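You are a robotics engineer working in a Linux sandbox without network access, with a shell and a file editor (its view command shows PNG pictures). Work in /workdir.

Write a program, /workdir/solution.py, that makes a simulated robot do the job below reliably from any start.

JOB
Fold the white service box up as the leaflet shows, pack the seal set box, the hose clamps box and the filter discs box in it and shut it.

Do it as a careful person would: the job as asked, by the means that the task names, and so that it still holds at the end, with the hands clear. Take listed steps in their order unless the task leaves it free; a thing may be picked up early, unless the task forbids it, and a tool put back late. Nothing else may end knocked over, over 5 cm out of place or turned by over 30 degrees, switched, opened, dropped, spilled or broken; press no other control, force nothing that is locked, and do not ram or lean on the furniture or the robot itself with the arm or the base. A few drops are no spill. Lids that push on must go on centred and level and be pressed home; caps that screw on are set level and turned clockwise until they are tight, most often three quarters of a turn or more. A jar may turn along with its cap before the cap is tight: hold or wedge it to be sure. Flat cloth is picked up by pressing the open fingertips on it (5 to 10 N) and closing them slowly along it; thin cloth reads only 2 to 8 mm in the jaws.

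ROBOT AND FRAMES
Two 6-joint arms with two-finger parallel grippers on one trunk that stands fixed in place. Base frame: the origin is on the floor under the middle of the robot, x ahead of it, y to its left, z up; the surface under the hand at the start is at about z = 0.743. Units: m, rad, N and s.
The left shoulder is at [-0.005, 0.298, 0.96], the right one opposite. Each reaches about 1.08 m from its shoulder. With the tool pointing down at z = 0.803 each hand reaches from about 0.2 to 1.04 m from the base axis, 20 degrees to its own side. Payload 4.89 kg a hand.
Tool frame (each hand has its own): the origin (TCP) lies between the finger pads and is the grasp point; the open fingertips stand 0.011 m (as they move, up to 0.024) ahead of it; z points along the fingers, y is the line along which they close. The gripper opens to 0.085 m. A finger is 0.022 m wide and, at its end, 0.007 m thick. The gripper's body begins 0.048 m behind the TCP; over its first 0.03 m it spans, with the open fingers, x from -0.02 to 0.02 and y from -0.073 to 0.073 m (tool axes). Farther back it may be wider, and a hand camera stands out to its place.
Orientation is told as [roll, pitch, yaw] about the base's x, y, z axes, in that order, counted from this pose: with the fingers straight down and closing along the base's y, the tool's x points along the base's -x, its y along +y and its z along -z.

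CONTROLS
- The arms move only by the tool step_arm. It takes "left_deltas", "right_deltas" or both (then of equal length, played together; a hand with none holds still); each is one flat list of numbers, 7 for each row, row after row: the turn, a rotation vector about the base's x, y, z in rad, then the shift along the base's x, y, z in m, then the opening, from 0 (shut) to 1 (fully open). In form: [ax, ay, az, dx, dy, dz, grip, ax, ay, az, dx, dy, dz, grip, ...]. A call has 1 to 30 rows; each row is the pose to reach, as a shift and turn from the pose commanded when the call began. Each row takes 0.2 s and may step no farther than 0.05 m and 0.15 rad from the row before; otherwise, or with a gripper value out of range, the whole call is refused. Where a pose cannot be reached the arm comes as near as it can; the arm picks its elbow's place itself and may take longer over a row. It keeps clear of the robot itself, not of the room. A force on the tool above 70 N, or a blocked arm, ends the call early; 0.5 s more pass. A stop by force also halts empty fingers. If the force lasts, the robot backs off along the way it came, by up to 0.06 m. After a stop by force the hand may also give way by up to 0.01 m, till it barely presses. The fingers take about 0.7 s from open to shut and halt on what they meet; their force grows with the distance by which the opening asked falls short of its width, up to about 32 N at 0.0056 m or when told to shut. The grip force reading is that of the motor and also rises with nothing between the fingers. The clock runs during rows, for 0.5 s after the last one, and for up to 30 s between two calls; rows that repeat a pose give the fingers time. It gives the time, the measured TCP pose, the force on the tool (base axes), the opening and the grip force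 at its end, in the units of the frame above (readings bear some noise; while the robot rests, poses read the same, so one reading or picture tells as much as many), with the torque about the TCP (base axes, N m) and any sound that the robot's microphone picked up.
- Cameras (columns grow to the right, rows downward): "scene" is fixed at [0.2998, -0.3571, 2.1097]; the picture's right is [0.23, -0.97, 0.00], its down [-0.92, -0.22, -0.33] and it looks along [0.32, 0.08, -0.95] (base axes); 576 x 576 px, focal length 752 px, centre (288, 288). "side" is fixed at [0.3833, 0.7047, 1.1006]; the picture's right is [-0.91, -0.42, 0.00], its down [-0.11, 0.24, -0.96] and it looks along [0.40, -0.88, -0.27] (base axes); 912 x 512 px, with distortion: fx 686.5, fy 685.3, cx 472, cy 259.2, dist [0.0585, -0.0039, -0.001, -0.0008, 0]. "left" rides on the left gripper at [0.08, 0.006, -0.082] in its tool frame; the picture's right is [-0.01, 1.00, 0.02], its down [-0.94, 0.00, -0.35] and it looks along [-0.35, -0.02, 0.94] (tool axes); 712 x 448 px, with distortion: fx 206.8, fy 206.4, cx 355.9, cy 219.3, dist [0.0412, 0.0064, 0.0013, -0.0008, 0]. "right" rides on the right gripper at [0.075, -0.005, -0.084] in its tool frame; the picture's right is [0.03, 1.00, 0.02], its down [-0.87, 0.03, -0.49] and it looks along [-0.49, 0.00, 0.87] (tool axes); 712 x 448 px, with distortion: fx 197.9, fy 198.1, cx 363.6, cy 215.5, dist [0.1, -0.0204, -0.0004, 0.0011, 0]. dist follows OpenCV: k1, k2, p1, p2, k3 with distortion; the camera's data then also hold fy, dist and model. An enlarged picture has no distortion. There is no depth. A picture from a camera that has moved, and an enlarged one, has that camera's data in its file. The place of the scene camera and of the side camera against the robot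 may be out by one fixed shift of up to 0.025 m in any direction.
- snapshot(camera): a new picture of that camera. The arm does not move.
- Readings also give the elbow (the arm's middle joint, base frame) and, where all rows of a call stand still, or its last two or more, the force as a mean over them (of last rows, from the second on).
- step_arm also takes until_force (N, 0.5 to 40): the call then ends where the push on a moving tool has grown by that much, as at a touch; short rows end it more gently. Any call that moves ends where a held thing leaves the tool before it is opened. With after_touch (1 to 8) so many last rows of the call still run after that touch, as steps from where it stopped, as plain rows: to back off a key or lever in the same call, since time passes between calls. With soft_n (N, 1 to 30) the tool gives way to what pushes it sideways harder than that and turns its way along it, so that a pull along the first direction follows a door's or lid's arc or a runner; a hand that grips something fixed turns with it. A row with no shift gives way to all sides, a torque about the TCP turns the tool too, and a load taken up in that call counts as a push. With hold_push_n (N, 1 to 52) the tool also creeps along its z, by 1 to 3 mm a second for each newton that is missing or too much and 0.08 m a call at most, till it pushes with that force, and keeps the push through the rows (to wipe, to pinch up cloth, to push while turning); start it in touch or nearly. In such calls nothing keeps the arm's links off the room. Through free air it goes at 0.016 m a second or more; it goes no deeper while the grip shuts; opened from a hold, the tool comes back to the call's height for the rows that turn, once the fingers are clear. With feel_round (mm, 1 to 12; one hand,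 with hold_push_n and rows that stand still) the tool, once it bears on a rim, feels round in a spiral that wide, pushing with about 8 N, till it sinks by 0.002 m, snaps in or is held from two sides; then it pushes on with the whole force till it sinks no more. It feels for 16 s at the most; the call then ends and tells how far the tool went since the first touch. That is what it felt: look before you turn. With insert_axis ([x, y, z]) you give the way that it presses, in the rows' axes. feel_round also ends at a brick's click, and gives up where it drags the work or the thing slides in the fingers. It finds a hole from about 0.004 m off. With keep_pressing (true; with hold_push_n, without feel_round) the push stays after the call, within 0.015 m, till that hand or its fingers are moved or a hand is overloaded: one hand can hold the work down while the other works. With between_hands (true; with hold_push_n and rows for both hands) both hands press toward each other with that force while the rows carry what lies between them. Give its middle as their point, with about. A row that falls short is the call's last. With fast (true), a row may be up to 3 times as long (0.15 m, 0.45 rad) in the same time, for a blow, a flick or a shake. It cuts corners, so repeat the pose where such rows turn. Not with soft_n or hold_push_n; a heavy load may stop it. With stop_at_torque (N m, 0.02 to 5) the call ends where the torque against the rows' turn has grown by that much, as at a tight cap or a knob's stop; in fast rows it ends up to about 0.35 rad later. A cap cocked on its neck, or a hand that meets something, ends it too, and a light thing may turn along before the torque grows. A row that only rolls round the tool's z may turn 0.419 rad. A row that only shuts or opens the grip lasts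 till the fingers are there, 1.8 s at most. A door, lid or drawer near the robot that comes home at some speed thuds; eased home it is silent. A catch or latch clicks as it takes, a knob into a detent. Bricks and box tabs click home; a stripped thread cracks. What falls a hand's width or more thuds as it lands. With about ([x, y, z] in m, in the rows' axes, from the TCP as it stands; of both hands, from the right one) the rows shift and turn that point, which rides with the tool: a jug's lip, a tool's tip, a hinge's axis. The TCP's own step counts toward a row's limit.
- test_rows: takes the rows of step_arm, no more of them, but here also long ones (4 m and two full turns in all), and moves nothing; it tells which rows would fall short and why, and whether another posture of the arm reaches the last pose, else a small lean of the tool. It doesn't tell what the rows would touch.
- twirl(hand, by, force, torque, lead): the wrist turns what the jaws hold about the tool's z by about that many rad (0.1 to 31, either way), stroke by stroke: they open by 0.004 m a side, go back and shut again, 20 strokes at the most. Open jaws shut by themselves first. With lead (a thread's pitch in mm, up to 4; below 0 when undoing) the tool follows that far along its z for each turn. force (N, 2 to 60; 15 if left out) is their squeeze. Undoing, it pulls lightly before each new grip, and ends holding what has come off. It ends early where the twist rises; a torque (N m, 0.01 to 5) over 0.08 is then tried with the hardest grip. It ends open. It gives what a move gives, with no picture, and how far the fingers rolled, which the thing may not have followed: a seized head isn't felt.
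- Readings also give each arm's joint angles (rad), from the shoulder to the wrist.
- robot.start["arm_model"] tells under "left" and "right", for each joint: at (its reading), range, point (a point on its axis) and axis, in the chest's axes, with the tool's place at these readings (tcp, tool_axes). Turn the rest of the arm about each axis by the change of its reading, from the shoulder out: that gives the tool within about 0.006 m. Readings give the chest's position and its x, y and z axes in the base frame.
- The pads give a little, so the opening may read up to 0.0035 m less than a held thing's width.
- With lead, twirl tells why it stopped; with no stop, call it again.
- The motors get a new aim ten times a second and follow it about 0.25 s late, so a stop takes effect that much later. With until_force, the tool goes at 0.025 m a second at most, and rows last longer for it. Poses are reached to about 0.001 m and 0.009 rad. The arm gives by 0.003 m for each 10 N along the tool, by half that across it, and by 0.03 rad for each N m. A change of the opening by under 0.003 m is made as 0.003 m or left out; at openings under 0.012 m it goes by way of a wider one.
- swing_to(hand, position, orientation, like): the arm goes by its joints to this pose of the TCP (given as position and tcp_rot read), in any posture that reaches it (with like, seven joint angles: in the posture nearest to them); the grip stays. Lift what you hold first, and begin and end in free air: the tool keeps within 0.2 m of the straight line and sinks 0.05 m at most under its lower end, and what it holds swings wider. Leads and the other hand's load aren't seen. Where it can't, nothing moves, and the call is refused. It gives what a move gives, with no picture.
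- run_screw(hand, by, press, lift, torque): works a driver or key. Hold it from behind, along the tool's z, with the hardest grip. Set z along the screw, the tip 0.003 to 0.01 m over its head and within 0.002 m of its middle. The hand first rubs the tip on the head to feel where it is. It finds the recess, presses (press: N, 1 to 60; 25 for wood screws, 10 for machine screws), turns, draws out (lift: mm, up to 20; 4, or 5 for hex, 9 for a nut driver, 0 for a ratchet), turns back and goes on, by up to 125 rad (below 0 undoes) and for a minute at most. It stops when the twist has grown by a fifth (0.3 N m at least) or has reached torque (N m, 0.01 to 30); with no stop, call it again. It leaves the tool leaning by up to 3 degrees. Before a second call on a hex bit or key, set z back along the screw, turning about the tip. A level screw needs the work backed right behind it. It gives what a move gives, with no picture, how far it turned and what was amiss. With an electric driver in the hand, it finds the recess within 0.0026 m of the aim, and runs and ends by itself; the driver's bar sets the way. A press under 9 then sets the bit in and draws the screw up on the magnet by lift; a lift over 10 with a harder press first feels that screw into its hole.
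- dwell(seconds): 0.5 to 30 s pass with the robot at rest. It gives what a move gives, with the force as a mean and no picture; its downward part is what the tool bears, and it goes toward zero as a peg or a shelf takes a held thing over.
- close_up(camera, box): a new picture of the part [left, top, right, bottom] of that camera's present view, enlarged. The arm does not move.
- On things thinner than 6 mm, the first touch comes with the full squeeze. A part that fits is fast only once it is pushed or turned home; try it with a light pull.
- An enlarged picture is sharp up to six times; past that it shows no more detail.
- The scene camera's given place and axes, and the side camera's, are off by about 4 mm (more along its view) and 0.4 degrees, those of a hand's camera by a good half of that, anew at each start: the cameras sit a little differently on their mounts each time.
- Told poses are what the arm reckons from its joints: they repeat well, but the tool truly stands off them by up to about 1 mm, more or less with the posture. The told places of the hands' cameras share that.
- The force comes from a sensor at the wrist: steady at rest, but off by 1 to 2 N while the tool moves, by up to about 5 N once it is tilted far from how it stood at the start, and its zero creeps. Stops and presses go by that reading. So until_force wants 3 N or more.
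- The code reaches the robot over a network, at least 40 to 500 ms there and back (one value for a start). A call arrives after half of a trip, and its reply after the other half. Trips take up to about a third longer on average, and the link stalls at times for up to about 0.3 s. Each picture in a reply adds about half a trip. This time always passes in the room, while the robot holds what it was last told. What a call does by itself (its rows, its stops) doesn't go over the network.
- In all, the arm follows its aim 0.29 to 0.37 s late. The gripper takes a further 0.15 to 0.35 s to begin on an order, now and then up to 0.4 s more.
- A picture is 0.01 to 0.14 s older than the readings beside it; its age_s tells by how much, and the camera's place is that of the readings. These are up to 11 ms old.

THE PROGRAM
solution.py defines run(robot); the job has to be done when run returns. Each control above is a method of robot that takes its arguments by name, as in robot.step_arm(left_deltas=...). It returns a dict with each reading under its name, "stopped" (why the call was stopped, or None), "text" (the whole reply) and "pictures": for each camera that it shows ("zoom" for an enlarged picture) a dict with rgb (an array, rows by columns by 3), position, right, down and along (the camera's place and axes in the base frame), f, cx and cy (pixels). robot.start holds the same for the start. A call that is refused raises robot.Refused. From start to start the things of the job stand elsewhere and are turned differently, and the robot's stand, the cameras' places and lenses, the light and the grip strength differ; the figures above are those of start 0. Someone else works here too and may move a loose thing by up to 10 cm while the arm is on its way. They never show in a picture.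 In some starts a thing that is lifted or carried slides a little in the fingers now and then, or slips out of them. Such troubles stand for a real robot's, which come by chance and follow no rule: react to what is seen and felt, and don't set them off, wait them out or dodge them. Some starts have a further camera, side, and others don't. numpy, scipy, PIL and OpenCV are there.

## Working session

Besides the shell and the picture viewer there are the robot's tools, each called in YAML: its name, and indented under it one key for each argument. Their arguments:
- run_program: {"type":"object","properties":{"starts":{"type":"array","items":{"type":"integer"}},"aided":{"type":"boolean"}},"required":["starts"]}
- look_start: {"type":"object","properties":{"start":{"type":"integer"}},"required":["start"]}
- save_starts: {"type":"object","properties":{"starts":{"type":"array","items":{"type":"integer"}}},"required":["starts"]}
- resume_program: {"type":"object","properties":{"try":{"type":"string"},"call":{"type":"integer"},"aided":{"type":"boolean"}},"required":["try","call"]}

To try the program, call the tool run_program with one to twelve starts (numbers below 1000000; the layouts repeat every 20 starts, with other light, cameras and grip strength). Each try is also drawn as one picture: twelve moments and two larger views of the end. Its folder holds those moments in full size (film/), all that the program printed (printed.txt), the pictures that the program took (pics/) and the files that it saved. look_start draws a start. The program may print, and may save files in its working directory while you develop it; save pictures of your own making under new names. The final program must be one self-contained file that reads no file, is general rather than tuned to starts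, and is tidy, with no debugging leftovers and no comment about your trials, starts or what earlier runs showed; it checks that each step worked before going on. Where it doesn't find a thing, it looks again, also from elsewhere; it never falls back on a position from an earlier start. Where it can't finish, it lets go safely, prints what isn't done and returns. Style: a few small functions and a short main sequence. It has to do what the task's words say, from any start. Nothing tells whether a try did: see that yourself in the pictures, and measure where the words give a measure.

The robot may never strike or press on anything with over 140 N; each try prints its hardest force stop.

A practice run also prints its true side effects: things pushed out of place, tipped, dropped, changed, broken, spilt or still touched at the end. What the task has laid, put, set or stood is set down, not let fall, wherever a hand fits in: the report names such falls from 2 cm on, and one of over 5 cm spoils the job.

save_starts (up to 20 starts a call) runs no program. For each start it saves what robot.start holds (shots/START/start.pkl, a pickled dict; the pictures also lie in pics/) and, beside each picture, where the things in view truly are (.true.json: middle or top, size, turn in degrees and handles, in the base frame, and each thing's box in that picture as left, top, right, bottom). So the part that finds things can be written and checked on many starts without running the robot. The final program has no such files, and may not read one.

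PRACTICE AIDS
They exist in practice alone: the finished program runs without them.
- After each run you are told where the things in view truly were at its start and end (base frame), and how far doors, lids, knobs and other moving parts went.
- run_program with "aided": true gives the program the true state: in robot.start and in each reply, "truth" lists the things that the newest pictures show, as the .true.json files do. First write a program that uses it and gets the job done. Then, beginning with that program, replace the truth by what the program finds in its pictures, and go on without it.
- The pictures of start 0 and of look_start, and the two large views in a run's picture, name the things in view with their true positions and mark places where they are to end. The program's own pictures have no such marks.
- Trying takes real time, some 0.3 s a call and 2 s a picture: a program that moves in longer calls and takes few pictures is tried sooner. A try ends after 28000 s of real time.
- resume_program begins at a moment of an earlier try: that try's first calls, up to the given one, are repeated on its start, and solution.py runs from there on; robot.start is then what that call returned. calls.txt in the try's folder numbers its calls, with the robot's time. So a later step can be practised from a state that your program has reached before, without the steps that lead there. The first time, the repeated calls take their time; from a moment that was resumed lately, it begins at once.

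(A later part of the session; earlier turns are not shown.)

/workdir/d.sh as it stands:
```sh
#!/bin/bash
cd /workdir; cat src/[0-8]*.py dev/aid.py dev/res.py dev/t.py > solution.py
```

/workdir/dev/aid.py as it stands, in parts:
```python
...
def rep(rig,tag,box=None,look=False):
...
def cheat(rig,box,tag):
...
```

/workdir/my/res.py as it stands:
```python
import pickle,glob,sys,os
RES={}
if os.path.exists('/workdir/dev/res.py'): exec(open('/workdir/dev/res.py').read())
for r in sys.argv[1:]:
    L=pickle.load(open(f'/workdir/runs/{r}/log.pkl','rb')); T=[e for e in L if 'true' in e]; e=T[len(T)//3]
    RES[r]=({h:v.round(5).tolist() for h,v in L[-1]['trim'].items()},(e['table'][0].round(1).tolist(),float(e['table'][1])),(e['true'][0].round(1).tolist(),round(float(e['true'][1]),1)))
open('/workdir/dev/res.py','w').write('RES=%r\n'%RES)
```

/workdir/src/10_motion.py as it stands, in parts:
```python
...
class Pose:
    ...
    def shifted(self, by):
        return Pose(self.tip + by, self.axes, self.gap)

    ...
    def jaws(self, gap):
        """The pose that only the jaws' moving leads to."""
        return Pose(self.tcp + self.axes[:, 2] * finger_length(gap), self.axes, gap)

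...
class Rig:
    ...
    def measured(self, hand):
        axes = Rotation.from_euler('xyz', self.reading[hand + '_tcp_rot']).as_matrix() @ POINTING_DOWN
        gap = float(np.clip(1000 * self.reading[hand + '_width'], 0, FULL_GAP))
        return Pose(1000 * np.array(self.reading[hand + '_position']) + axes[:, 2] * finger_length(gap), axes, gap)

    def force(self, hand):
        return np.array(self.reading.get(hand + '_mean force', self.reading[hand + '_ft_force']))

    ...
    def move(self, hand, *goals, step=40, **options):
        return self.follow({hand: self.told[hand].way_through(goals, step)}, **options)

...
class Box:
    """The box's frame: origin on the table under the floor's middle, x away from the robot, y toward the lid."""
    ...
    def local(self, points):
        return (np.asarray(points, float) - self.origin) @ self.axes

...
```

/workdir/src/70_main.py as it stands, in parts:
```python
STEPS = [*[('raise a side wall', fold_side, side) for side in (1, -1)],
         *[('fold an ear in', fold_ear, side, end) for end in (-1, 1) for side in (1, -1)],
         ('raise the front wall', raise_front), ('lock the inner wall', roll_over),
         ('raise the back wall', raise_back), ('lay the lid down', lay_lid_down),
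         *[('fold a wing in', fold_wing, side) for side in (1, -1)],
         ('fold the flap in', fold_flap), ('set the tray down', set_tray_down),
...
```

View /tmp/m.png

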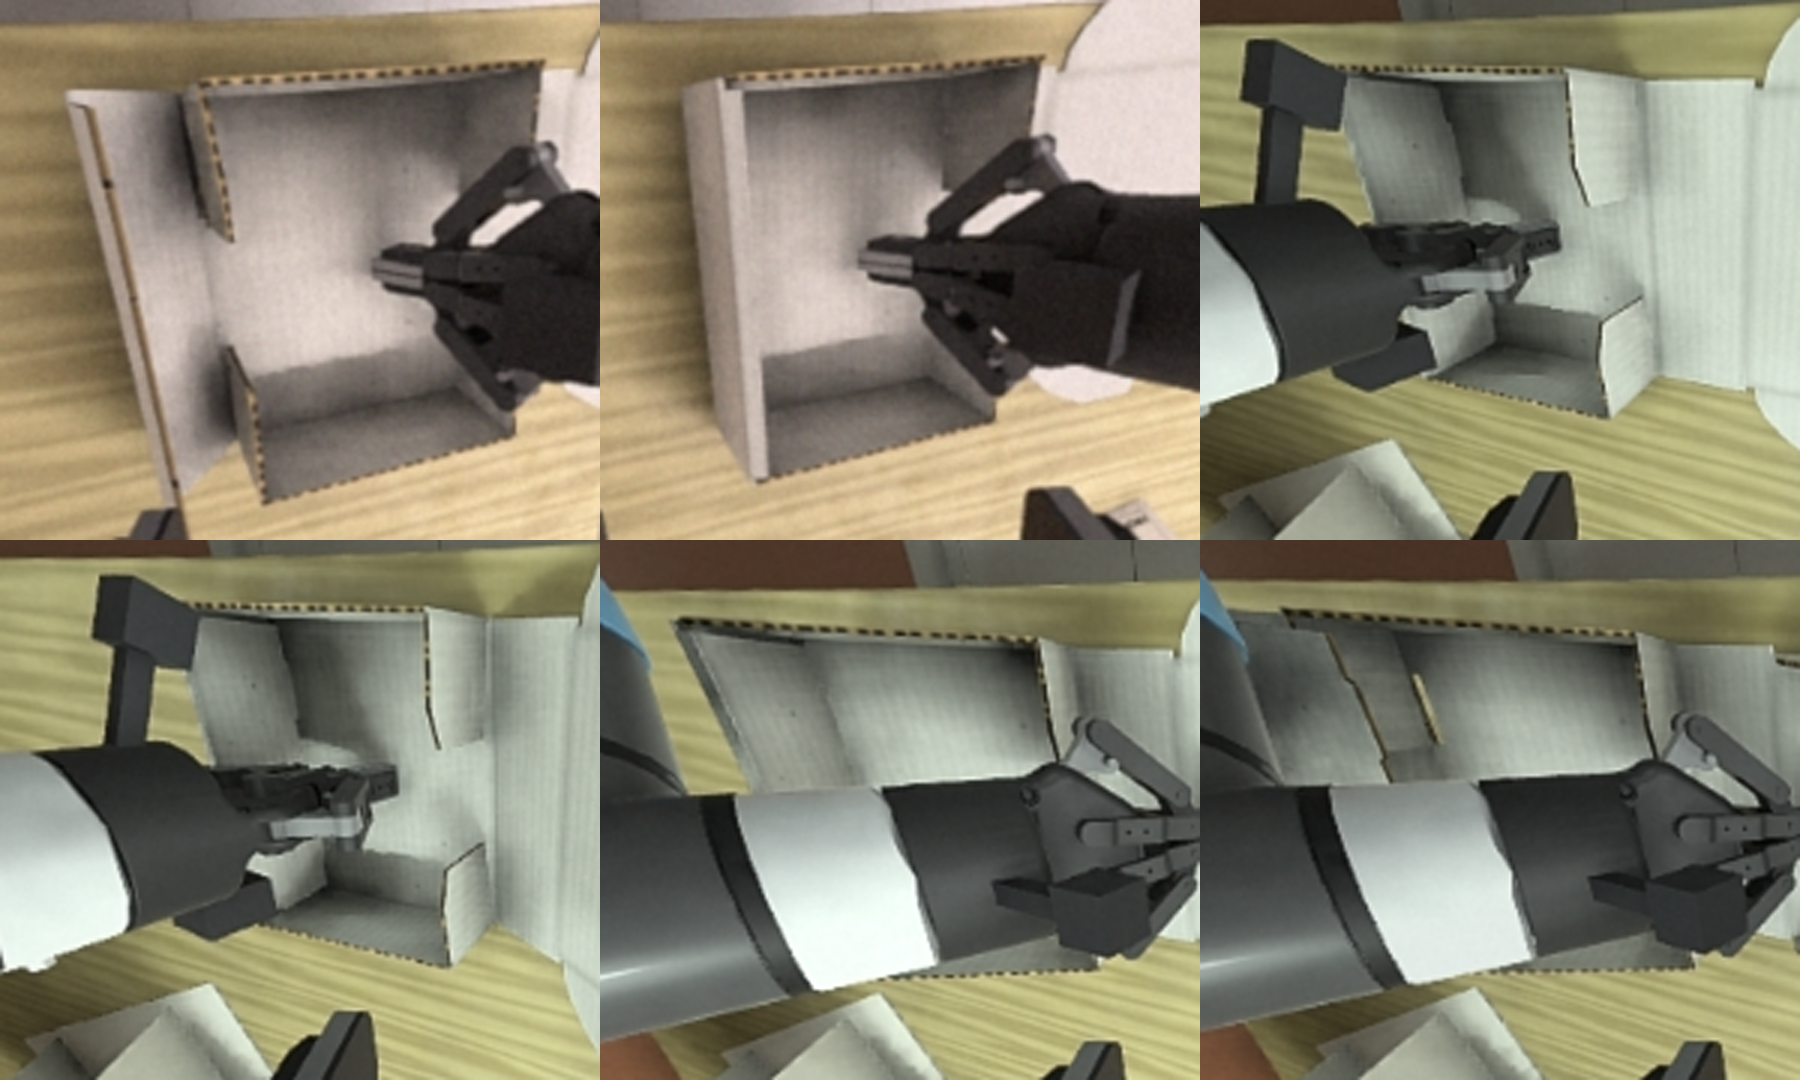

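```bash
cd /workdir; cat dev/aid.py; cat dev/res.py | head -30; cat my/est.py; grep -h -B3 -A6 "^shut [0-9]" runs/083_*/printed.txt | cut -c1-230 | head -80
```

```text
# ---- practice aids
np.set_printoptions(precision=1, suppress=True, linewidth=170)
LAST={}; TRUTH={}; FRESH={}; LOG=[]; RIG=[]; TAG={}
import warnings,pickle; warnings.simplefilter('ignore')
class Spy:
    def __init__(s,robot): s._r=robot; s.start=robot.start; s.Refused=robot.Refused; s._note(robot.start); s.n=0
    def _note(s,r):
        tr=r.get('truth')
        if tr:
            FRESH.clear()
            for t in tr: FRESH[t['name'].replace('white service box','B')]=t
            TRUTH.update(FRESH)
    def __getattr__(s,k):
        f=getattr(s._r,k)
        def g(**kw):
            r=f(**kw); s._note(r); s.n+=1
            if k=='snapshot' and LOG is not None: LOG.append(dict(n=s.n,reply={a:b for a,b in {**RIG[0].reading,**r}.items() if a not in('text','truth','arm_model')},truth=dict(TRUTH),fresh=list(FRESH),trim={h:v.copy() for h,v in RIG[0].trim.items()},table=RIG[0].table and (RIG[0].table.origin,RIG[0].table.heading),tag=dict(TAG)))
            for l in r['text'].split('\n'):
                if k in('step_arm','dwell') and not l.startswith(('clock','left_','right_','chest','hardest press','stops so far')) and 'joints allow' not in l and 'changed by as much' not in l: print('   !',s.n,l[:170])
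            if 'leant' in r['text'] and r.get('stopped'): raise RuntimeError('leant')
            return r
        return g
SH={'left side':'sL','right side':'sR','left front ear':'efL','right front ear':'efR','left back ear':'ebL','right back ear':'ebR','front wall':'fw','wall top':'wt','inner wall':'iw','back wall':'bw','lid':'lid','left lid wing':'wL','right lid wing':'wR','lid flap':'flap'}
def rep(rig,tag,box=None,look=False):
    if look:
        seen={}
        for c in (('scene','left','right') if look is True else look):
            rig.robot.snapshot(camera=c); seen.update(FRESH)
        FRESH.update(seen)
    M=np.eye(3) if box is None else box.axes
    b=FRESH.get('B'); now={v:round(FRESH['B '+k]['now']) for k,v in SH.items() if 'B '+k in FRESH}
    if b: now['B']=(b['centre'],b['yaw'],b['tilt'])
    print('[%d] %s t=%.0f'%(rig.robot.n,tag,rig.reading['clock']),'FL',rig.force('left')@M,'FR',rig.force('right')@M,' '.join('%s=%s'%(v,n) for v,n in now.items() if LAST.get(v,0)!=n)); LAST.update(now)
PIV={'B':(0,0),'B left side':(-91.5,0),'B right side':(91.5,0),'B front wall':(0,-76.5),'B back wall':(0,76.5)}
def true_box(rig,z=None):
    rig.robot.snapshot(camera='scene'); T=dict(FRESH)
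    piv=dict(PIV)
    flat=lambda n: n in T and abs(T[n]['now'])<3
    if flat('B back wall'):
        piv['B lid']=(0,141.5)
        if flat('B lid'): piv.update({'B lid flap':(0,284),'B left lid wing':(-87.5,212.7),'B right lid wing':(87.5,212.7)})
    if flat('B front wall'): piv['B wall top']=(0,-141.7)
    ks=[k for k in piv if k in T]
    a=np.array([piv[k] for k in ks],float); b=np.array([T[k].get('pivot',T[k]['centre']) for k in ks])*1000
    za=(a-a.mean(0))@[1,1j]; zb=(b-b.mean(0))[:,:2]@[1,1j]; h=np.degrees(np.angle(np.sum(zb*za.conj())))
    o=b.mean(0)-turn(Z,h)@[*a.mean(0),1.5]
    if z is not None: o[2]=z
    return Box(o,h)
def zoom(rig,cam,P,half,pics={}):
    if cam not in pics or cam in HANDS:
        pics[cam]=rig.robot.snapshot(camera=cam)['pictures'][cam]
    c=pics[cam]; d=np.array(P)/1000-c['position']; z=d@c['along']
    u=c['cx']+c['f']*(d@c['right'])/z; v=c['cy']+c['f']*(d@c['down'])/z; r=half/1000*c['f']/z
    H,W=c['rgb'].shape[:2]; k=W/H
    try: return rig.robot.close_up(camera=cam,box=[int(max(0,u-r*k)),int(max(0,v-r)),int(min(W,u+r*k)),int(min(H,v+r))])
    except Exception as e: print('zoom',e)
def fk(rig,hand):
    m=rig.robot.start['arm_model'][hand]; q=rig.reading[hand+'_joint angles']; R=np.eye(3); t=np.zeros(3); out=[]
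    for p,a,q0,q1 in zip(m['point'],m['axis'],m['at'],q):
        p=np.array(p); out.append(R@p+t); r=Rotation.from_rotvec(np.array(a)*(q1-q0)).as_matrix(); t=t+R@(p-r@p); R=R@r
    return 1000*(np.array(out+[R@m['tcp']+t])+[0,0,.96])
main=run
def run(robot):
    robot=Spy(robot)
    try:
        if trial: RIG[:]=[Rig(robot)]; trial(RIG[0])
        else: main(robot)
        for c in ('scene',): robot.snapshot(camera=c)
        if 'B' in TRUTH:
            b=Box(np.array(TRUTH['B']['centre'])*1000,TRUTH['B']['yaw']); rep(RIG[0],'END')
    except Exception:
        import traceback; print('CRASH',traceback.format_exc()[-900:])
    pickle.dump(LOG,open('log.pkl','wb'))
    print(' '*2600)
def names(box):
    m=1 if box.lid_hand=='left' else -1; N={'front wall':'front','wall top':'top','inner wall':'inner','back wall':'back','lid':'lid','lid flap':'flap'}
    for w,s in (('left',-m),('right',m)): N.update({w+' side':('side',s),w+' lid wing':('wing',s),w+' front ear':('ear',s,-1),w+' back ear':('ear',s,1)})
    return N
def cheat(rig,box,tag):
    T=TRUTH; tilt=T['B']['tilt']
    box.folds={v:T['B '+k]['now'] for k,v in names(box).items() if 'B '+k in T}; box.folds['floor']=tilt; box.folds['back']=box.folds.get('back',0)-tilt
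    P=folded(box.folds); a=[];b=[]
    for k,v in names(box).items():
        if 'B '+k in FRESH:
            h={'front':(0,-76.5),'top':(0,-141.7),'inner':(0,-148),'back':(0,76.5),'lid':(0,141.5),'flap':(0,284.3)}.get(v) or (v[1]*{'side':91.5,'wing':87.3,'ear':124.5}[v[0]],{'side':0,'wing':213}.get(v[0],73.5*v[-1]))
            a.append(P[v][0]@[*h,1.5]+P[v][1]); b.append(np.array(T['B '+k]['pivot'])*1000)
    a=box.world(a); b=np.array(b); za=(a-a.mean(0))[:,:2]@[1,1j]; zb=(b-b.mean(0))[:,:2]@[1,1j]; h=np.degrees(np.angle(np.sum(zb*za.conj())))
    t=Box(b.mean(0)+turn(Z,h)@(box.origin-a.mean(0)),box.heading+h); t.folds=dict(box.folds)
    LOG[-1]['true']=(t.origin.copy(),t.heading,t.folds); LOG[-1]['tag']=tag
    return t
def resumed(rig,run):
    """State for a resumed try: hands lifted, cameras' trim, table and true box from the log of that run."""
    rig.follow({h:[rig.told[h].shifted(Z*z) for z in (4,8,14,20,20,20)] for h in HANDS})
    rig.told={h:rig.measured(h) for h in HANDS}
    trim,table,(o,h)=RES[run]
    rig.trim={k:np.array(v) for k,v in trim.items()}; rig.table=Box(*table); box=Box(o,h)
    look(rig,'scene'); t=cheat(rig,box,'resumed'); box.place([*t.origin[:2],o[2]],t.heading); return box
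def rep_box(rig,box,guess,expected,fit):
    LOG[-1]['est']=(guess.origin.copy(),guess.heading,dict(guess.folds)); LOG[-1]['prior']=(box.origin.copy(),box.heading,dict(box.folds),list(expected))
    t=cheat(rig,Box(box.origin,box.heading),'look') if 'B' in TRUTH else None
    nm=lambda n:''.join(map(str,n))
    if t: print('[%d] look fit %.2f moved %s err %s %.1f'%(rig.robot.n,fit,box.local(guess.origin)[:2],t.local(guess.origin)[:2],guess.heading-t.heading),*['%s %.0f/%.0f'%(nm(n),guess.folds[n],t.folds.get(n,np.nan)) for n in expected],*[(k[:4],t.local(np.array(FRESH[k]['centre'])*1000).round().tolist(),round(FRESH[k]['yaw']-t.heading)) for k in CARTONS if k in FRESH and np.abs(t.local(np.array(FRESH[k]['centre'])*1000)).max()<90])
    else: print('[%d] look fit %.2f moved %s'%(rig.robot.n,fit,box.local(guess.origin)[:2]),*['%s %.0f'%(nm(n),guess.folds[n]) for n in expected])
def rep_carton(rig,name,expected,seen,grip):
    t=TRUTH.get(name)
    def err(c):
        if not t: return rig.table.local(c.foot)[:2]
        e=(c.foot-np.array(t['centre'])*1000)@turn(Z,t['yaw']); return np.r_[e[:2],(c.heading-t['yaw']+90)%180-90,c.size-np.array(t['size'][:2])*1000]
    print('[%d]'%rig.robot.n,name[:6],err(expected),err(seen[name]) if seen else None,'lean',grip.lean,'skew',grip.skew,'cost %.0f %.0f'%(grip.cost,grip.total))
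STATE={500: ({'left': [-2.0937, -1.00179, -0.28068, -0.00268, -0.00413, -0.00493], 'right': [-0.31227, 1.61878, 0.51745, 0.00166, -0.00016, -0.00185]}, ([287.98, 653.34, 747.51], 11.5), ([573.15, 138.71, 747.51], 9.745, {('side', 1): 90, ('ear', 1, 1): 93, ('ear', 1, -1): 90, ('side', -1): 90, ('ear', -1, 1): 93, ('ear', -1, -1): 90, 'front': 90, 'top': 90, 'inner': 90})), 450: ({'left': [-1.5123, 1.74041, -1.16346, -0.00407, 0.0001, -0.00165], 'right': [-1.22307, -0.22801, 0.74881, 0.00165, -0.00113, -0.00522]}, ([321.15, 426.46, 738.91], -5.0), ([465.77, -76.05, 738.91], -5.672, {('side', 1): 90, ('ear', 1, 1): 92, ('ear', 1, -1): 90, ('side', -1): 90, ('ear', -1, 1): 93, ('ear', -1, -1): 90, 'front': 90, 'top': 90, 'inner': 90})), 412: ({'left': [-2.02194, -0.96561, -0.33164, -0.00234, -0.00418, -0.00519], 'right': [-0.20589, 1.69384, 0.50354, 0.00144, -0.00019, -0.0027]}, ([287.99, 653.28, 747.41], 11.5), ([569.66, 142.28, 747.41], 9.815, {('side', 1): 88, ('ear', 1, 1): 93, ('ear', 1, -1): 93, ('side', -1): 91, ('ear', -1, 1): 93, ('ear', -1, -1): 94, 'front': 14, 'top': 45, 'inner': 4}))}

def restore(rig):
    trim,table,box=STATE[min(STATE,key=lambda t:abs(t-rig.reading['clock']))]
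    rig.trim={k:np.array(v) for k,v in trim.items()}; rig.table=Box(*table)
    return Box(*box)
import pickle,sys
L=pickle.load(open(f'/workdir/runs/{sys.argv[1]}/log.pkl','rb'))
for e in L:
    if e['n']==int(sys.argv[2]): print('Box(%r,%.3f,%r)'%(e['est'][0].round(2).tolist(),e['est'][1],{k:round(float(v)) for k,v in e['est'][2].items()}))
```

```bash
cd /workdir; for d in runs/0{56,59,60,61,65,70,78,83}_*; do echo "== $d"; grep -E -A7 "\] 10 t=" $d/printed.txt | grep -v "look fit\|^ *$" | sed 's/B=.*//; s/FL.*FR/F/' | cut -c1-110 | head -6 | tr '\n' '|' | sed 's/  */ /g' | cut -c1-330; echo; done
```

```text
== runs/056_start20
[141] 10 t=413 F [-0.4 1.6 -3.2] efL=90 efR=90 wt=70 iw=107|[142] shut 9.2 t=414 F [-0.8 -0.3 -2.3] wt=71 iw=109| ! 146 heard: click, click|[148] pressed t=427 F [-2.3 -1. 24.7] sR=89 wt=88 iw=91| push -1.9 3.8 [-0.8 8.7 2.3]|[164] first t=465 F [-2.6 -3.2 28.7] bw=12 flap=6 |

== runs/056_start24
[148] 10 t=499 F [ 1.3 13.8 -1.7] wt=78 iw=92 |[150] shut 9.2 t=505 F [ 0.1 5.7 -7.3] fw=90 wt=70 iw=110 | ! 154 heard: click, click|[157] pressed t=522 F [-1.5 -0.1 26.8] wt=89 iw=90 | push -1.7 2.7 [-0.6 9.6 4.6]|[172] first t=563 F [-1.8 -0.3 30.8] bw=11 flap=6 |

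== runs/056_start31
[139] 10 t=435 F [0.9 2.4 1.3] sR=89 efL=90 efR=90 wt=81 iw=99|[140] shut 9.2 t=436 F [0.6 2.1 1.3] wt=82 |[147] pressed t=451 F [-1.2 -0.5 29.6] wt=90 iw=89| push -1.4 2.8 [0.3 7.2 3.7]|[161] first t=488 F [-2.1 -4. 30.5] bw=13 flap=5| push -1.4 3.9 [-1.4 8. 4.6]|

== runs/056_start35
[136] 10 t=446 F [-0.9 0.1 29.3] fw=90 wt=69 iw=108 |[137] shut 9.4 t=448 F [-0.9 0. 29.2] wt=71 iw=110| ! 141 heard: click, click|[142] pressed t=461 F [-0.8 -0.1 28.3] wt=89 iw=90 | push -1.4 3.0 [-2.3 7.5 4.7]|[156] first t=499 F [0.3 4.1 0.6] bw=11 flap=5 |

== runs/059_start24
[137] 10 t=452 F [ 0.6 13.4 -2.4] wt=81 iw=87 |[140] shut 9.2 t=464 F [-1.6 0.6 -0.8] fw=90 wt=71 iw=109| ! 144 heard: click, click|[146] pressed t=478 F [-3.6 0.1 26.1] wt=89 iw=90| push -1.5 1.5 [-1.3 7.9 3.5]|[159] first t=516 F [-2.9 -2.2 29.2] bw=12 flap=6 |

== runs/059_start31
[137] 10 t=431 F [ 0.8 0.5 -4.9] fw=90 wt=71 iw=109|[138] shut 9.2 t=437 F [ 1.3 -0.2 -4.3] | ! 142 heard: click, click|[144] pressed t=451 F [-2.8 -0.1 25.6] sR=89 wt=88 iw=91| push -1.7 2.4 [-1.4 8.5 4.4]|[158] first t=489 F [ 0.6 -3.1 30.7] wt=89 bw=13 flap=5 |

== runs/059_start32
[143] 10 t=401 F [-1.7 -1.9 -8.4] sL=89 sR=89 efL=90 efR=90 wt=75 iw=105 |[144] shut 9.2 t=402 F [ 0.2 -2.2 -8.7] | ! 148 heard: click, click|[150] pressed t=415 F [-2.6 -0.9 24.9] wt=88 iw=91 | push -1.5 2.3 [0.7 8.5 3. ]|[164] first t=449 F [-1.6 -2.8 30.2] bw=12 flap=6 |

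== runs/059_start33

== runs/060_start21
[133] 10 t=431 F [-0.1 0.6 -9.9] sR=90 efL=90 efR=90 wt=70 iw=106|[134] shut 9.1 t=432 F [ 0.6 -2.8 -9. ] sR=89 iw=110| ! 138 heard: click, click|[139] pressed t=445 F [-3.4 -0.4 25.8] wt=89 iw=91| push -1.5 2.3 [0.6 7.5 2. ]|[152] first t=481 F [-1.5 -3. 28.5] iw=90 bw=12 flap=5 |

== runs/060_start27

== runs/060_start28
[139] 10 t=409 F [ 1.4 10.3 -5.1] efL=90 efR=90 fw=89 wt=76 iw=96 |[141] shut 9.1 t=416 F [-1.3 -0.9 -7.7] fw=90 wt=71 iw=109| ! 145 heard: click, click|[148] pressed t=430 F [-4.2 -2. 28.7] wt=90 iw=90| push -1.8 2.9 [-0.7 7.4 1.6]|[164] first t=466 F [-0.5 -1. 31.9] bw=12 flap=6 |

== runs/060_start33
[139] 10 t=418 F [-1.2 3.7 -1.7] fw=90 wt=69 iw=110 |[140] shut 9.4 t=420 F [-0.9 2.7 -0.5] wt=70| ! 144 heard: click, click|[146] pressed t=434 F [-3. -0.9 26. ] wt=89 iw=91| push -1.7 2.2 [-1.5 8.9 2.8]|[160] first t=470 F [-1.7 -2.6 29.1] iw=90|

== runs/060_start34
[141] 10 t=425 F [-0.1 15.3 -2.2] fw=90 wt=72 iw=102 |[142] shut 9.2 t=427 F [ 0.1 8.8 -0.1] wt=71 iw=110 | ! 146 heard: click, click|[148] pressed t=440 F [-4.4 -1. 27. ] wt=89 iw=90 | push -2.0 1.5 [-0.8 8.1 3.9]|[163] first t=476 F [-0.6 0.9 30.5] |

== runs/060_start39
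[140] 10 t=408 F [ 0.4 9.9 -5.4] fw=90 wt=72 iw=102 |[141] shut 9.1 t=410 F [-0.5 4.3 -3.8] wt=70 iw=110| ! 145 heard: click, click|[148] pressed t=423 F [-3.2 -1. 26.9] wt=90 iw=90| push -1.6 2.8 [-0. 10.1 3.2]|[164] first t=461 F [-0.9 -3.8 28.4] bw=11 flap=6 |

== runs/061_start22
[143] 10 t=405 F [ 0.9 3.8 -5.2] efL=90 efR=90 wt=70 iw=110 |[144] shut 9.1 t=410 F [ 0.9 3.8 -4.9] | ! 148 heard: click, click|[150] pressed t=423 F [-2.3 -0.5 24.1] sR=89 efR=91 wt=88 iw=91| push -1.4 2.7 [-2.2 8.6 1.2]|[164] first t=457 F [-0.8 -2.3 28.1] efR=90 bw=12 flap=6 |

== runs/061_start23
[139] 10 t=421 F [-1.5 2.6 -0.2] sR=88 efL=90 efR=90 wt=71 iw=109|[140] shut 9.4 t=423 F [-1.6 1.4 -0.2] | ! 144 heard: click, click|[146] pressed t=435 F [-1.2 -1.5 24.5] sL=89 sR=89 wt=88 iw=91| push -1.7 2.7 [0.6 9.3 4.2]|[160] first t=471 F [-1.8 -3.3 27.3] bw=11 flap=6 |

== runs/061_start25
[144] 10 t=416 F [-1. 4.4 -4.4] efL=90 efR=90 wt=69 iw=110 |[145] shut 9.1 t=418 F [-2. 0.8 -2.4] wt=71 iw=109| ! 149 heard: click, click|[151] pressed t=431 F [-3.3 -0.7 25.8] sR=89 wt=88 iw=91| push -3.4 3.8 [-0.6 9.6 3.8]|[168] first t=479 F [-1.2 -3.8 32.2] wt=89 bw=11 flap=6 |

== runs/061_start26
[145] 10 t=395 F [0.1 0.7 0.3] sR=89 fw=90 wt=79 iw=101 | ! 146 heard: click, click|[146] shut 9.299999999999999 t=396 F [-1. 1.2 -0.5] wt=80 iw=100|[152] pressed t=408 F [-4.2 -0.1 25.1] wt=89 iw=90| push -1.6 2.6 [-0.1 8.2 3.5]|[167] first t=443 F [-0.5 -2.5 29.9] bw=12 flap=6 |

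== runs/061_start27

== runs/061_start28
[137] 10 t=405 F [ 2.2 8.6 -7.8] efL=90 efR=90 fw=89 wt=74 iw=98 |[138] shut 9.1 t=407 F [ 0.2 2.1 -8. ] fw=90 wt=71 iw=109| ! 142 heard: click, click|[145] pressed t=421 F [-1.3 0.1 27.4] sR=89 wt=90 iw=90 | push -1.8 2.9 [-0.3 9. 3.7]|[160] first t=457 F [-1.1 -0.7 29.1] bw=11 flap=6 |

== runs/061_start29
[138] 10 t=401 F [ 0.1 1.2 -8. ] efL=90 efR=90 wt=70 iw=107 |[139] shut 9.1 t=402 F [ 0.2 -0.3 -7.8] iw=110 | ! 143 heard: click, click|[145] pressed t=415 F [-1.8 -2.2 25.2] sR=89 wt=88 iw=91 | push -1.2 2.6 [-0.8 9.5 3. ]|[160] first t=451 F [-0.2 -6.5 28.6] wt=89 bw=11 flap=5 |

== runs/061_start39
[155] 10 t=452 F [-0.2 10.7 -3.9] fw=90 wt=72 iw=102 |[156] shut 9.1 t=454 F [-0.3 5.2 -2.9] wt=71 iw=109| ! 160 heard: click, click|[162] pressed t=467 F [-3. -1.8 24. ] wt=89 iw=90| push -2.7 3.3 [-1.5 9.3 4.6]|[177] first t=503 F [-2.4 -3.4 27.7] bw=10 flap=6 |

== runs/065_start27
[137] 10 t=437 F [ 1. 18.8 -5.6] efL=90 efR=90 fw=89 wt=85 iw=82 |[143] shut 9.2 t=463 F [-1.1 2.4 -6.5] fw=90 wt=70 iw=110 | ! 147 heard: click, click|[149] pressed t=478 F [-2.7 0.8 24.6] wt=89 iw=91| push -2.2 2.4 [ 0. 10.3 5.3]|[165] first t=528 F [-1.5 1.7 29.6] iw=90 bw=12 flap=6|

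== runs/065_start30
[142] 10 t=452 F [-1.3 0.9 0.3] fw=90 wt=80 iw=100|[143] shut 9.2 t=453 F [-0.5 -0.4 0.4] |[149] pressed t=468 F [-3.5 -1.6 25.6] wt=90 iw=89 | push -1.7 1.5 [-0.2 8.2 3.8]|[162] first t=507 F [-2.8 -2.2 28.1] bw=13 flap=6| push -1.7 2.6 [-0.7 9.1 4.1]|

== runs/065_start35
[138] 10 t=449 F [-0.6 -0.6 27.7] fw=90 wt=71 iw=109 |[139] shut 9.4 t=450 F [-0.5 -1. 27.6] wt=72| ! 143 heard: click, click|[145] pressed t=465 F [ 1.2 -2.1 26.8] wt=90 iw=90| push -1.6 2.7 [-2.7 8.8 4.4]|[159] first t=505 F [ 0.7 3.3 -0.1] bw=11 flap=6 |

== runs/065_start36
[144] 10 t=460 F [ 0.4 7.5 -3. ] fw=90 wt=70 iw=108 |[145] shut 9.299999999999999 t=462 F [-0.7 6.4 -1.4] iw=110| ! 149 heard: click, click|[151] pressed t=477 F [-2.5 -0.9 25.3] sR=89 efR=91 wt=88 iw=91| push -1.3 2.6 [-2. 9.6 4.2]|[165] first t=515 F [-3.1 -1.3 29.8] efR=90 wt=89 bw=12 flap=6 |

== runs/065_start37
[160] 10 t=448 F [0. 2.6 1.1] fw=90 wt=80 iw=100|[161] shut 9.2 t=450 F [0.1 4.5 1. ] wt=81|[167] pressed t=462 F [-1.2 -0.9 26.3] wt=90 iw=90| push -1.1 2.5 [-2.1 9.8 4.2]|[182] first t=498 F [-0.1 0.1 30.1] bw=11 flap=6 | push -1.1 3.3 [-1.9 10.5 4.2]|

== runs/065_start38
[145] 10 t=425 F [ 1.3 -0.4 -4.9] efL=90 efR=90 wt=69 iw=108 |[146] shut 9.2 t=427 F [ 1.1 -1.5 -4.5] wt=71 iw=109| ! 150 heard: click, click|[152] pressed t=440 F [-2.8 -2. 25.4] sR=89 wt=88 iw=91| push -1.7 2.9 [1.3 8.3 3. ]|[166] first t=477 F [-2.9 -4.3 29.3] ebR=93 wt=89 bw=12 flap=6 |

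== runs/070_start40
[147] 10 t=431 F [ 0.2 2. -0.5] ebL=92 wt=81 iw=88 bw=2 |[151] shut 9.2 t=446 F [ 0.2 -1.1 -1. ] fw=90 wt=71 iw=109 bw=1 | ! 155 heard: click, click|[157] pressed t=460 F [-2.6 -0.8 24.6] sR=89 wt=88 iw=91 bw=0 | push -1.6 3.4 [ 1.5 10.2 1.7]|[173] first t=499 F [-1.8 -2.5 30.2] bw=10 flap=6|

== runs/070_start41

== runs/070_start42
[137] 10 t=404 F [-1.9 2.4 3.9] sL=89 sR=88 fw=90 wt=69 iw=110|[138] shut 9.299999999999999 t=406 F [-0.1 3.2 2.7] wt=74 iw=106| ! 142 heard: click, click|[145] pressed t=419 F [-2.4 -0.6 27.1] sR=89 wt=89 iw=90 | push -1.4 2.8 [-0. 11.3 3.2]|[160] first t=455 F [-2.1 -2.7 28.9] bw=10 flap=6 |

== runs/070_start43
[143] 10 t=418 F [ 0.9 7.1 -4.3] efL=90 efR=90 wt=70 iw=106 |[144] shut 9.299999999999999 t=419 F [-0.4 3.9 -4.5] iw=110| ! 148 heard: click, click|[150] pressed t=432 F [-1.9 -0.2 25.4] sR=89 wt=89 iw=90 | push -1.7 2.7 [-1.6 8.7 3.8]|[164] first t=467 F [-1.1 -3. 28. ] bw=11 flap=6|

== runs/070_start44
[153] 10 t=463 F [ 0.8 0.2 -5.5] sR=89 fw=90 wt=70 iw=109|[154] shut 9.2 t=464 F [ 1.2 -1.6 -3.7] wt=71| ! 158 heard: click, click|[160] pressed t=477 F [-2.6 -0.5 25.1] sL=89 wt=89 iw=91| push -1.3 2.7 [0.1 9. 1.6]|[174] first t=513 F [-2.2 -3.2 28.2] bw=13 flap=6 |

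== runs/070_start45
[137] 10 t=440 F [-2. 2. -7.] efL=90 efR=90 wt=71 iw=103 |[138] shut 9.2 t=442 F [-0.7 -0.4 -6.5] iw=109| ! 142 heard: click, click|[145] pressed t=458 F [-1.1 0.3 25.9] wt=90 iw=90| push -2.7 3.8 [ 0.2 10.8 3.2]|[162] first t=500 F [-0.8 -2.4 31. ] ebL=93 bw=11 flap=6|

== runs/070_start47
[140] 10 t=412 F [ 0.7 -3.1 -6.7] sL=89 sR=88 efL=90 efR=90 wt=69 iw=109|[141] shut 9.2 t=413 F [ 0.6 -3.9 -7.3] sL=88 wt=71| ! 145 heard: click, click|[147] pressed t=426 F [-2.9 1.3 25.3] sL=89 sR=89 wt=88 iw=91| push -2.4 2.4 [-0.8 10.2 7.8]|[162] first t=464 F [-3.6 0.7 30. ] bw=12 flap=6 |

== runs/070_start48

== runs/078_start41
[142] 10 t=419 F [ 0.1 -0.5 -1.1] sR=89 efL=90 efR=90 wt=75 iw=105 |[143] shut 9.2 t=420 F [-0. -0.6 -0.8] wt=76| ! 147 heard: click, click|[148] pressed t=431 F [-3.2 -1. 25.8] wt=90 iw=90 | push -0.6 2.1 [-0. 7.4 2.7]|[161] walked t=463 F [-2.2 -4.7 29.3] |

== runs/078_start48
[147] 10 t=453 F [-1.5 4.6 -0.6] sL=90 efL=90 efR=90 fw=89 wt=78 iw=92 bw=1 |[150] shut 9.1 t=463 F [-0.5 0. -0.2] fw=90 wt=71 iw=109 | ! 154 heard: click, click|[157] pressed t=477 F [-2.1 -0.6 26.8] wt=90 iw=89 bw=0 | push -1.5 2.8 [-1.9 8.2 3.8]|[171] walked t=514 F [-3. -3.1 30.6] |

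== runs/083_start46
[148] 10 t=431 F [ 1.3 10. -8.4] wt=76 iw=95 |[149] shut 9.4 t=433 F [ 0.8 4.9 -7. ] fw=90 wt=69 iw=111 | ! 153 heard: click, click|[155] pressed t=445 F [-1.4 -1.4 24.9] wt=89 iw=90 | push -2.4 2.8 [0.8 8.1 5.2]|[171] walked t=480 F [-2.3 -1.9 31.1] |

== runs/083_start51
[148] 10 t=467 F [-2.2 0.1 3.1] wt=77 iw=94 bw=1 |[150] shut 9.299999999999999 t=474 F [ 0.6 -2.1 -0.6] sR=88 fw=90 wt=71 iw=109 bw=0 | ! 154 heard: click, click|[157] pressed t=489 F [-0.5 0.3 28.4] sR=89 wt=89 iw=90 | push -0.5 1.5 [0.8 6.9 1.2]|[171] walked t=526 F [-0.7 -1. 29.5] bw=1|

== runs/083_start53
[149] 10 t=426 F [-0.8 5.6 -0.2] efL=90 efR=90 wt=72 iw=102 bw=2 |[150] shut 9.2 t=428 F [0.1 1.9 0.2] wt=71 iw=109 bw=0 | ! 154 heard: click, click|[157] pressed t=442 F [-1.9 0. 28.2] wt=90 iw=90 | push -1.1 3.2 [0.5 7.6 2.8]|[171] walked t=476 F [-2.9 -2.9 29.2] bw=1|

== runs/083_start55
[147] 10 t=434 F [-1.7 1. 28.8] efL=90 efR=90 wt=69 iw=110 |[148] shut 9.2 t=435 F [-1.6 0.6 29. ] wt=71 iw=109| ! 152 heard: click, click|[154] pressed t=448 F [-0.6 -0.2 27.8] wt=90 iw=90| push -2.6 2.4 [-1.7 8.5 5.5]|[168] walked t=482 F [ 2. 3. -0.1] |

== runs/083_start56
[151] 10 t=433 F [ 0.6 2.6 -2. ] sL=89 sR=89 efL=90 efR=90 ebL=92 wt=70 iw=108|[152] shut 9.4 t=434 F [ 0.7 0.9 -2.5] wt=71 iw=109| ! 156 heard: click, click|[159] pressed t=447 F [-1. -0.3 25.6] wt=89 iw=90 | push -0.9 2.5 [-1.2 8.3 1.9]|[174] walked t=483 F [-1.3 -1.3 30.9] |

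== runs/083_start64
[167] 10 t=473 F [ 0.3 6.2 -5. ] fw=90 wt=69 iw=109|[168] shut 9.1 t=475 F [ 0. 5.5 -5. ] wt=70 iw=110 | ! 172 heard: click, click|[174] pressed t=487 F [-3.7 0.1 24. ] wt=89 iw=91 | push -1.4 2.6 [-1. 9. 4.5]|[189] walked t=521 F [-1.3 -0.5 30.5] |
```

```bash
cd /workdir; cat > dev/t.py <<'E'
trial=None
STEPS[:]=STEPS[:8]
E
./d.sh
```

```text
(no output)
```

run_program:
  starts: [100]
  aided: true

```text
start 100: the program ran to its end; ended at 482 s after 164 calls; force stops 0; side effects: none; picture: runs/085_start100/film.png
truly, at the start (base frame, m): white service box middle [0.679, -0.151, 0.745], turned -32.0 degrees; seal set box middle [0.77, -0.555, 0.752], turned -166.0 degrees; white service box inside top [0.68, -0.149, 0.746], turned -32.0 degrees; hose clamps box middle [0.725, -0.455, 0.753], turned 131.0 degrees; filter discs box middle [0.6, -0.465, 0.752], turned 48.0 degrees; white service box left side middle [0.573, -0.086, 0.745], turned to -0.0 degrees (shut 90.0, open 0.0); white service box left front ear middle [0.519, -0.173, 0.745], turned to -0.0 degrees (shut 90.0, open 0.0); white service box left back ear middle [0.627, 0.002, 0.745], turned to 0.0 degrees (shut 90.0, open 0.0); white service box front wall middle [0.621, -0.244, 0.745], turned to -0.0 degrees (shut 90.0, open 0.0); white service box wall top middle [0.602, -0.274, 0.745], turned to -0.0 degrees (shut 90.0, open 0.0); white service box back wall middle [0.736, -0.058, 0.745], turned to -0.0 degrees (shut 90.0, open 0.0); white service box left lid wing middle [0.698, 0.092, 0.745], turned to 0.0 degrees (shut 90.0, open 0.0); white service box inner wall middle [0.584, -0.304, 0.745], turned to -0.0 degrees (shut 90.0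, open 0.0); white service box lid middle [0.791, 0.031, 0.745], turned to -0.0 degrees (shut 90.0, open 0.0); white service box right side middle [0.784, -0.216, 0.745], turned to -0.0 degrees (shut 90.0, open 0.0); white service box right front ear middle [0.73, -0.303, 0.745], turned to -0.0 degrees (shut 90.0, open 0.0)
truly, at the end (base frame, m): white service box middle [0.694, 0.057, 0.745], turned -14.0 degrees; seal set box middle [0.77, -0.555, 0.752], turned -166.0 degrees; white service box inside top [0.695, 0.059, 0.747], turned -14.0 degrees; hose clamps box middle [0.725, -0.455, 0.753], turned 131.0 degrees; filter discs box middle [0.6, -0.465, 0.752], turned 48.0 degrees; white service box wall top middle [0.676, -0.014, 0.81], turned to 87.4 degrees (shut 90.0, open 0.0); white service box front wall middle [0.676, -0.017, 0.778], turned to 89.6 degrees (shut 90.0, open 0.0); white service box inner wall middle [0.677, -0.01, 0.778], turned to 92.0 degrees (shut 90.0, open 0.0); white service box left front ear middle [0.616, 0.001, 0.778], turned to 89.6 degrees (shut 90.0, open 0.0); white service box right front ear middle [0.737, -0.029, 0.778], turned to 89.6 degrees (shut 90.0, open 0.0); white service box left back ear middle [0.651, 0.142, 0.778], turned to 93.6 degrees (shut 90.0, open 0.0); white service box right back ear middle [0.772, 0.111, 0.778], turned to 93.4 degrees (shut 90.0, open 0.0); white service box left side middle [0.605, 0.08, 0.778], turned to 89.1 degrees (shut 90.0, open 0.0); white service box right side middle [0.784, 0.035, 0.778], turned to 89.1 degrees (shut 90.0, open 0.0); white service box back wall middle [0.721, 0.163, 0.745], turned to 0.0 degrees (shut 90.0, open 0.0); white service box lid middle [0.746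, 0.264, 0.745], turned to -0.0 degrees (shut 90.0, open 0.0)
truly, parts that move: white service box left side turns from 90 (shut) to 0 (open) degrees: -0 at the start, -0 to 149.8 on the way, 89.1 at the end; white service box left front ear turns from 90 (shut) to 0 (open) degrees: -0 at the start, -39.1 to 160.6 on the way, 89.6 at the end; white service box left back ear turns from 90 (shut) to 0 (open) degrees: 0 at the start, -39 to 160.8 on the way, 93.6 at the end; white service box front wall turns from 90 (shut) to 0 (open) degrees: -0 at the start, -0 to 90.5 on the way, 89.6 at the end; white service box wall top turns from 90 (shut) to 0 (open) degrees: -0 at the start, -0 to 96.4 on the way, 87.4 at the end; white service box back wall turns from 90 (shut) to 0 (open) degrees: -0 at the start, -0 to 0.4 on the way, 0 at the end; white service box left lid wing turns from 90 (shut) to 0 (open) degrees: 0 at the start, 0 to 0 on the way, 0 at the end; white service box inner wall turns from 90 (shut) to 0 (open) degrees: -0 at the start, -0 to 108.5 on the way, 92 at the end
```

```bash
cd /workdir; grep -v '^ *$' runs/085_start100/printed.txt | tail -22 | sed 's/B=.*//' | cut -c1-200
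```

```text
[103] end 1 t=297 FL [-0.5  1.2  0.4] FR [-0.4 -2.3 29.8] sL=78 sR=78 efL=94 ebR=161
[109] look fit 0.93 moved [-0.1  0.3] err [-0.4 -0.5] 0.1 side1 89/88 ear11 92/94
[111] look fit 0.89 moved [-0.   0.1] err [-0.5 -0.4] 0.1
[113] end 1 t=329 FL [0.6 0.5 0. ] FR [-0.  -2.  29.7] sL=79 sR=88 ebL=161 ebR=93
[119] look fit 0.93 moved [-0.5  0. ] err [-1.  -0.3] 0.0 side-1 90/88 ear-11 92/94
[127] look fit 0.86 moved [0.4 0.6] err [-0.5  0.3] -0.1
   push -1.6 1.5 [-0.2 -8.8  5.2]
[131] walked t=381 FL [-2.9  0.6 31.5] FR [ -0.5 -10.6   0.8] sL=88 ebL=94 fw=2 wt=1 iw=1
[133] first t=390 FL [-2.8  0.5 31.8] FR [ 0.5 -0.4  0.3] fw=7
[137] up t=405 FL [-2.5  0.3 31.9] FR [ 0.8 -2.6  0. ] fw=89 wt=4 iw=4
[138] top t=409 FL [-1.9  0.6 31.7] FR [-1.2 -0.5  7.7] efR=94 fw=90 wt=79 iw=11
[142] look fit 0.76 moved [ 0.1 -0.3] err [-0.8 -0.2] -0.2 front 50/51 top 44/46 inner 4/2
[144] look fit 0.72 moved [-0.  -0.1] err [-0.8 -0.3] -0.2
[146] level t=433 FL [-0.2 -1.6 31.6] FR [ 1.  -2.5  2. ] efR=92 wt=78 iw=10 
[147] 250 t=438 FL [-0.6 -1.5 31.6] FR [2.  1.2 2.8] sL=90 sR=90 efL=90 efR=90 fw=89 wt=96 iw=62
[148] 10 t=444 FL [-1.7 -2.8 34. ] FR [ 2.  14.5 -9.3] wt=81 iw=87 
[151] shut 9.2 t=455 FL [-1.  -4.  33.2] FR [ 0.1  1.9 -8. ] sL=89 sR=89 fw=90 wt=72 iw=108 
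   ! 155 heard: click, click
[157] pressed t=467 FL [ 1.2 -2.9 31.1] FR [-1.8 -2.4 24.4] wt=87 iw=92
[159] look fit 0.66 moved [0.6 0.6] err [-0.2  0.7] -0.1 front 100/90 top 97/87 inner 91/92
The box is folded, packed and shut.
[164] END t=481 FL [-0.2  0.1  0.9] FR [ 0.7 -1.  -0.8] 
```

```bash
cd /workdir; cat > dev/t.py <<'E'
def trial(rig):
    print(rig.reading['text'][:1500])
    for c in ('scene','left','right'): rig.robot.snapshot(camera=c)
    b=TRUTH['B']; box=Box(np.array(b['centre'])*1000-[0,0,1.5],b['yaw'])
    t=cheat(rig,box,'x'); print(t.origin,t.heading,t.folds)
    print('tip',t.local(rig.measured('right').tip),rig.force('right')@t.axes,t.local(rig.measured('left').tip))
    rig.told['right']=rig.told['right'].jaws(0);rig.told['left']=rig.told['left'].jaws(0)
    for i in range(6):
        rig.move('right',rig.told['right'].shifted(-Z*1.5))
        rep(rig,'more',t,True); print(t.local(rig.measured('right').tip), TRUTH['B wall top']['now'])
E
./d.sh
```

```text
(no output)
```

resume_program:
  try: "084_start100"
  call: 158
  aided: true

```text
start 100: the program ran to its end; ended at 485 s after 28 calls; force stops 0; side effects: kit pack is still touched; kit pack roll is still touched; picture: runs/086_start100/film.png
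truly, at the start (base frame, m): white service box middle [0.679, -0.151, 0.745], turned -32.0 degrees; seal set box middle [0.77, -0.555, 0.752], turned -166.0 degrees; white service box inside top [0.68, -0.149, 0.746], turned -32.0 degrees; hose clamps box middle [0.725, -0.455, 0.753], turned 131.0 degrees; filter discs box middle [0.6, -0.465, 0.752], turned 48.0 degrees; white service box left side middle [0.573, -0.086, 0.745], turned to -0.0 degrees (shut 90.0, open 0.0); white service box left front ear middle [0.519, -0.173, 0.745], turned to -0.0 degrees (shut 90.0, open 0.0); white service box left back ear middle [0.627, 0.002, 0.745], turned to 0.0 degrees (shut 90.0, open 0.0); white service box front wall middle [0.621, -0.244, 0.745], turned to -0.0 degrees (shut 90.0, open 0.0); white service box wall top middle [0.602, -0.274, 0.745], turned to -0.0 degrees (shut 90.0, open 0.0); white service box back wall middle [0.736, -0.058, 0.745], turned to -0.0 degrees (shut 90.0, open 0.0); white service box left lid wing middle [0.698, 0.092, 0.745], turned to 0.0 degrees (shut 90.0, open 0.0); white service box inner wall middle [0.584, -0.304, 0.745], turned to -0.0 degrees (shut 90.0, open 0.0); white service box lid middle [0.791, 0.031, 0.745], turned to -0.0 degrees (shut 90.0, open 0.0); white service box right side middle [0.784, -0.216, 0.745], turned to -0.0 degrees (shut 90.0, open 0.0); white service box right front ear middle [0.73, -0.303, 0.745], turned to -0.0 degrees (shut 90.0, open 0.0)
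truly, at the end (base frame, m): white service box middle [0.694, 0.047, 0.745], turned -14.0 degrees; seal set box middle [0.77, -0.555, 0.752], turned -166.0 degrees; white service box inside top [0.694, 0.049, 0.746], turned -14.0 degrees; hose clamps box middle [0.725, -0.455, 0.753], turned 131.0 degrees; filter discs box middle [0.6, -0.465, 0.752], turned 48.0 degrees; white service box wall top middle [0.676, -0.023, 0.811], turned to 68.9 degrees (shut 90.0, open 0.0); white service box inner wall middle [0.677, -0.02, 0.78], turned to 109.6 degrees (shut 90.0, open 0.0); white service box front wall middle [0.675, -0.027, 0.778], turned to 90.4 degrees (shut 90.0, open 0.0); white service box left back ear middle [0.649, 0.132, 0.778], turned to 93.2 degrees (shut 90.0, open 0.0); white service box right back ear middle [0.772, 0.102, 0.778], turned to 93.7 degrees (shut 90.0, open 0.0); white service box back wall middle [0.719, 0.154, 0.745], turned to 0.0 degrees (shut 90.0, open 0.0); white service box left front ear middle [0.615, -0.009, 0.778], turned to 90.0 degrees (shut 90.0, open 0.0); white service box right front ear middle [0.737, -0.039, 0.778], turned to 90.0 degrees (shut 90.0, open 0.0); white service box left side middle [0.604, 0.069, 0.778], turned to 88.5 degrees (shut 90.0, open 0.0); white service box right side middle [0.783, 0.025, 0.778], turned to 88.3 degrees (shut 90.0, open 0.0); white service box lid middle [0.744, 0.255, 0.745], turned to -0.0 degrees (shut 90.0, open 0.0)
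truly, parts that move: white service box left side turns from 90 (shut) to 0 (open) degrees: -0 at the start, -0 to 150.6 on the way, 88.5 at the end; white service box left front ear turns from 90 (shut) to 0 (open) degrees: -0 at the start, -42.6 to 161.3 on the way, 90 at the end; white service box left back ear turns from 90 (shut) to 0 (open) degrees: 0 at the start, -42.5 to 160 on the way, 93.2 at the end; white service box front wall turns from 90 (shut) to 0 (open) degrees: -0 at the start, -0 to 90.5 on the way, 90.4 at the end; white service box wall top turns from 90 (shut) to 0 (open) degrees: -0 at the start, -0 to 92.5 on the way, 68.9 at the end; white service box back wall turns from 90 (shut) to 0 (open) degrees: -0 at the start, -0 to 0.3 on the way, 0 at the end; white service box left lid wing turns from 90 (shut) to 0 (open) degrees: 0 at the start, 0 to 0 on the way, 0 at the end; white service box inner wall turns from 90 (shut) to 0 (open) degrees: -0 at the start, -0 to 110.3 on the way, 109.6 at the end
```

```bash
cd /workdir; grep -v '^ *$' runs/086_start100/printed.txt | sed 's/B=.*//' | cut -c1-300
```

```text
clock: 471.9
left_position: [0.6998, 0.0767, 0.7723]
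left_tcp_rot: [0.021, -0.443, -1.815]
left_ft_force: [0.0, -3.0, 31.7]
left_ft_torque: [0.13, -0.05, 0.03]
left_width: 0.0
left_gripper_force: 61.9
left_joint angles: [0.159, 0.794, 0.0, 1.522, 2.299, 1.127, -1.656]
left_elbow: [0.358, 0.3649, 1.2578]
right_position: [0.6749, -0.0217, 0.8365]
right_tcp_rot: [-0.01, -0.005, 1.33]
right_ft_force: [-3.7, -2.9, 26.7]
right_ft_torque: [0.05, 0.12, 0.02]
right_width: 0.0
right_gripper_force: 61.5
right_joint angles: [0.391, 0.726, 0.0, 1.384, 2.121, 1.573, -0.939]
right_elbow: [0.3181, -0.3061, 1.278]
right joints allow a turn about the tool's z of: [4.014, -2.094]
chest position: [-0.0012, 0.0, 0.96]
chest axes: [[1.0, 0.0, 0.0014], [0.0, 1.0, 0.0002], [-0.0014, -0.0002, 1.0]]
[693.4  47.1 743.4] -13.805553407124206 {'front': 90.2, 'top': 69.1, 'inner': 109.7, 'back': 0.0, 'lid': -0.0, ('side', -1): 88.6, ('ear', -1, -1): 89.8, ('ear', -1, 1): 93.2, ('side', 1): 88.3, ('ear', 1, -1): 89.8, ('ear', 1, 1): 93.7, 'floor': 0}
tip [ -1.3 -71.2  69.1] [-2.9 -3.7 26.7] [-0.4 19.9  7.2]
[7] more t=474 FL [ 0.9 -3.  31.5] FR [-3.  -4.1 28.4] sL=89 sR=88 efL=90 efR=90 ebL=93 ebR=94 fw=90 wt=69 iw=110 
[ -1.3 -71.2  69.1] 69.1
[11] more t=476 FL [ 1.1 -2.5 31.1] FR [-4.1 -4.8 32.6] 
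[ -1.3 -71.1  69.1] 69.0
[15] more t=478 FL [ 1.2 -2.5 31.3] FR [-4.2 -5.1 34.8] sL=88
[ -1.3 -70.8  69. ] 68.9
[19] more t=480 FL [ 1.4 -2.4 31. ] FR [-3.4 -4.  38.1] 
[ -1.2 -70.9  69. ] 68.9
[23] more t=482 FL [ 1.8 -2.3 30.7] FR [-7.3 -5.  40.8] 
[ -1.3 -70.8  69. ] 68.9
[27] more t=484 FL [ 1.7 -2.2 30.7] FR [-4.6 -5.1 44.4] 
[ -1.3 -70.8  69. ] 68.9
[28] END t=484 FL [ 1.1 -2.5 30.7] FR [-5.7 -3.9 44.4] 
```

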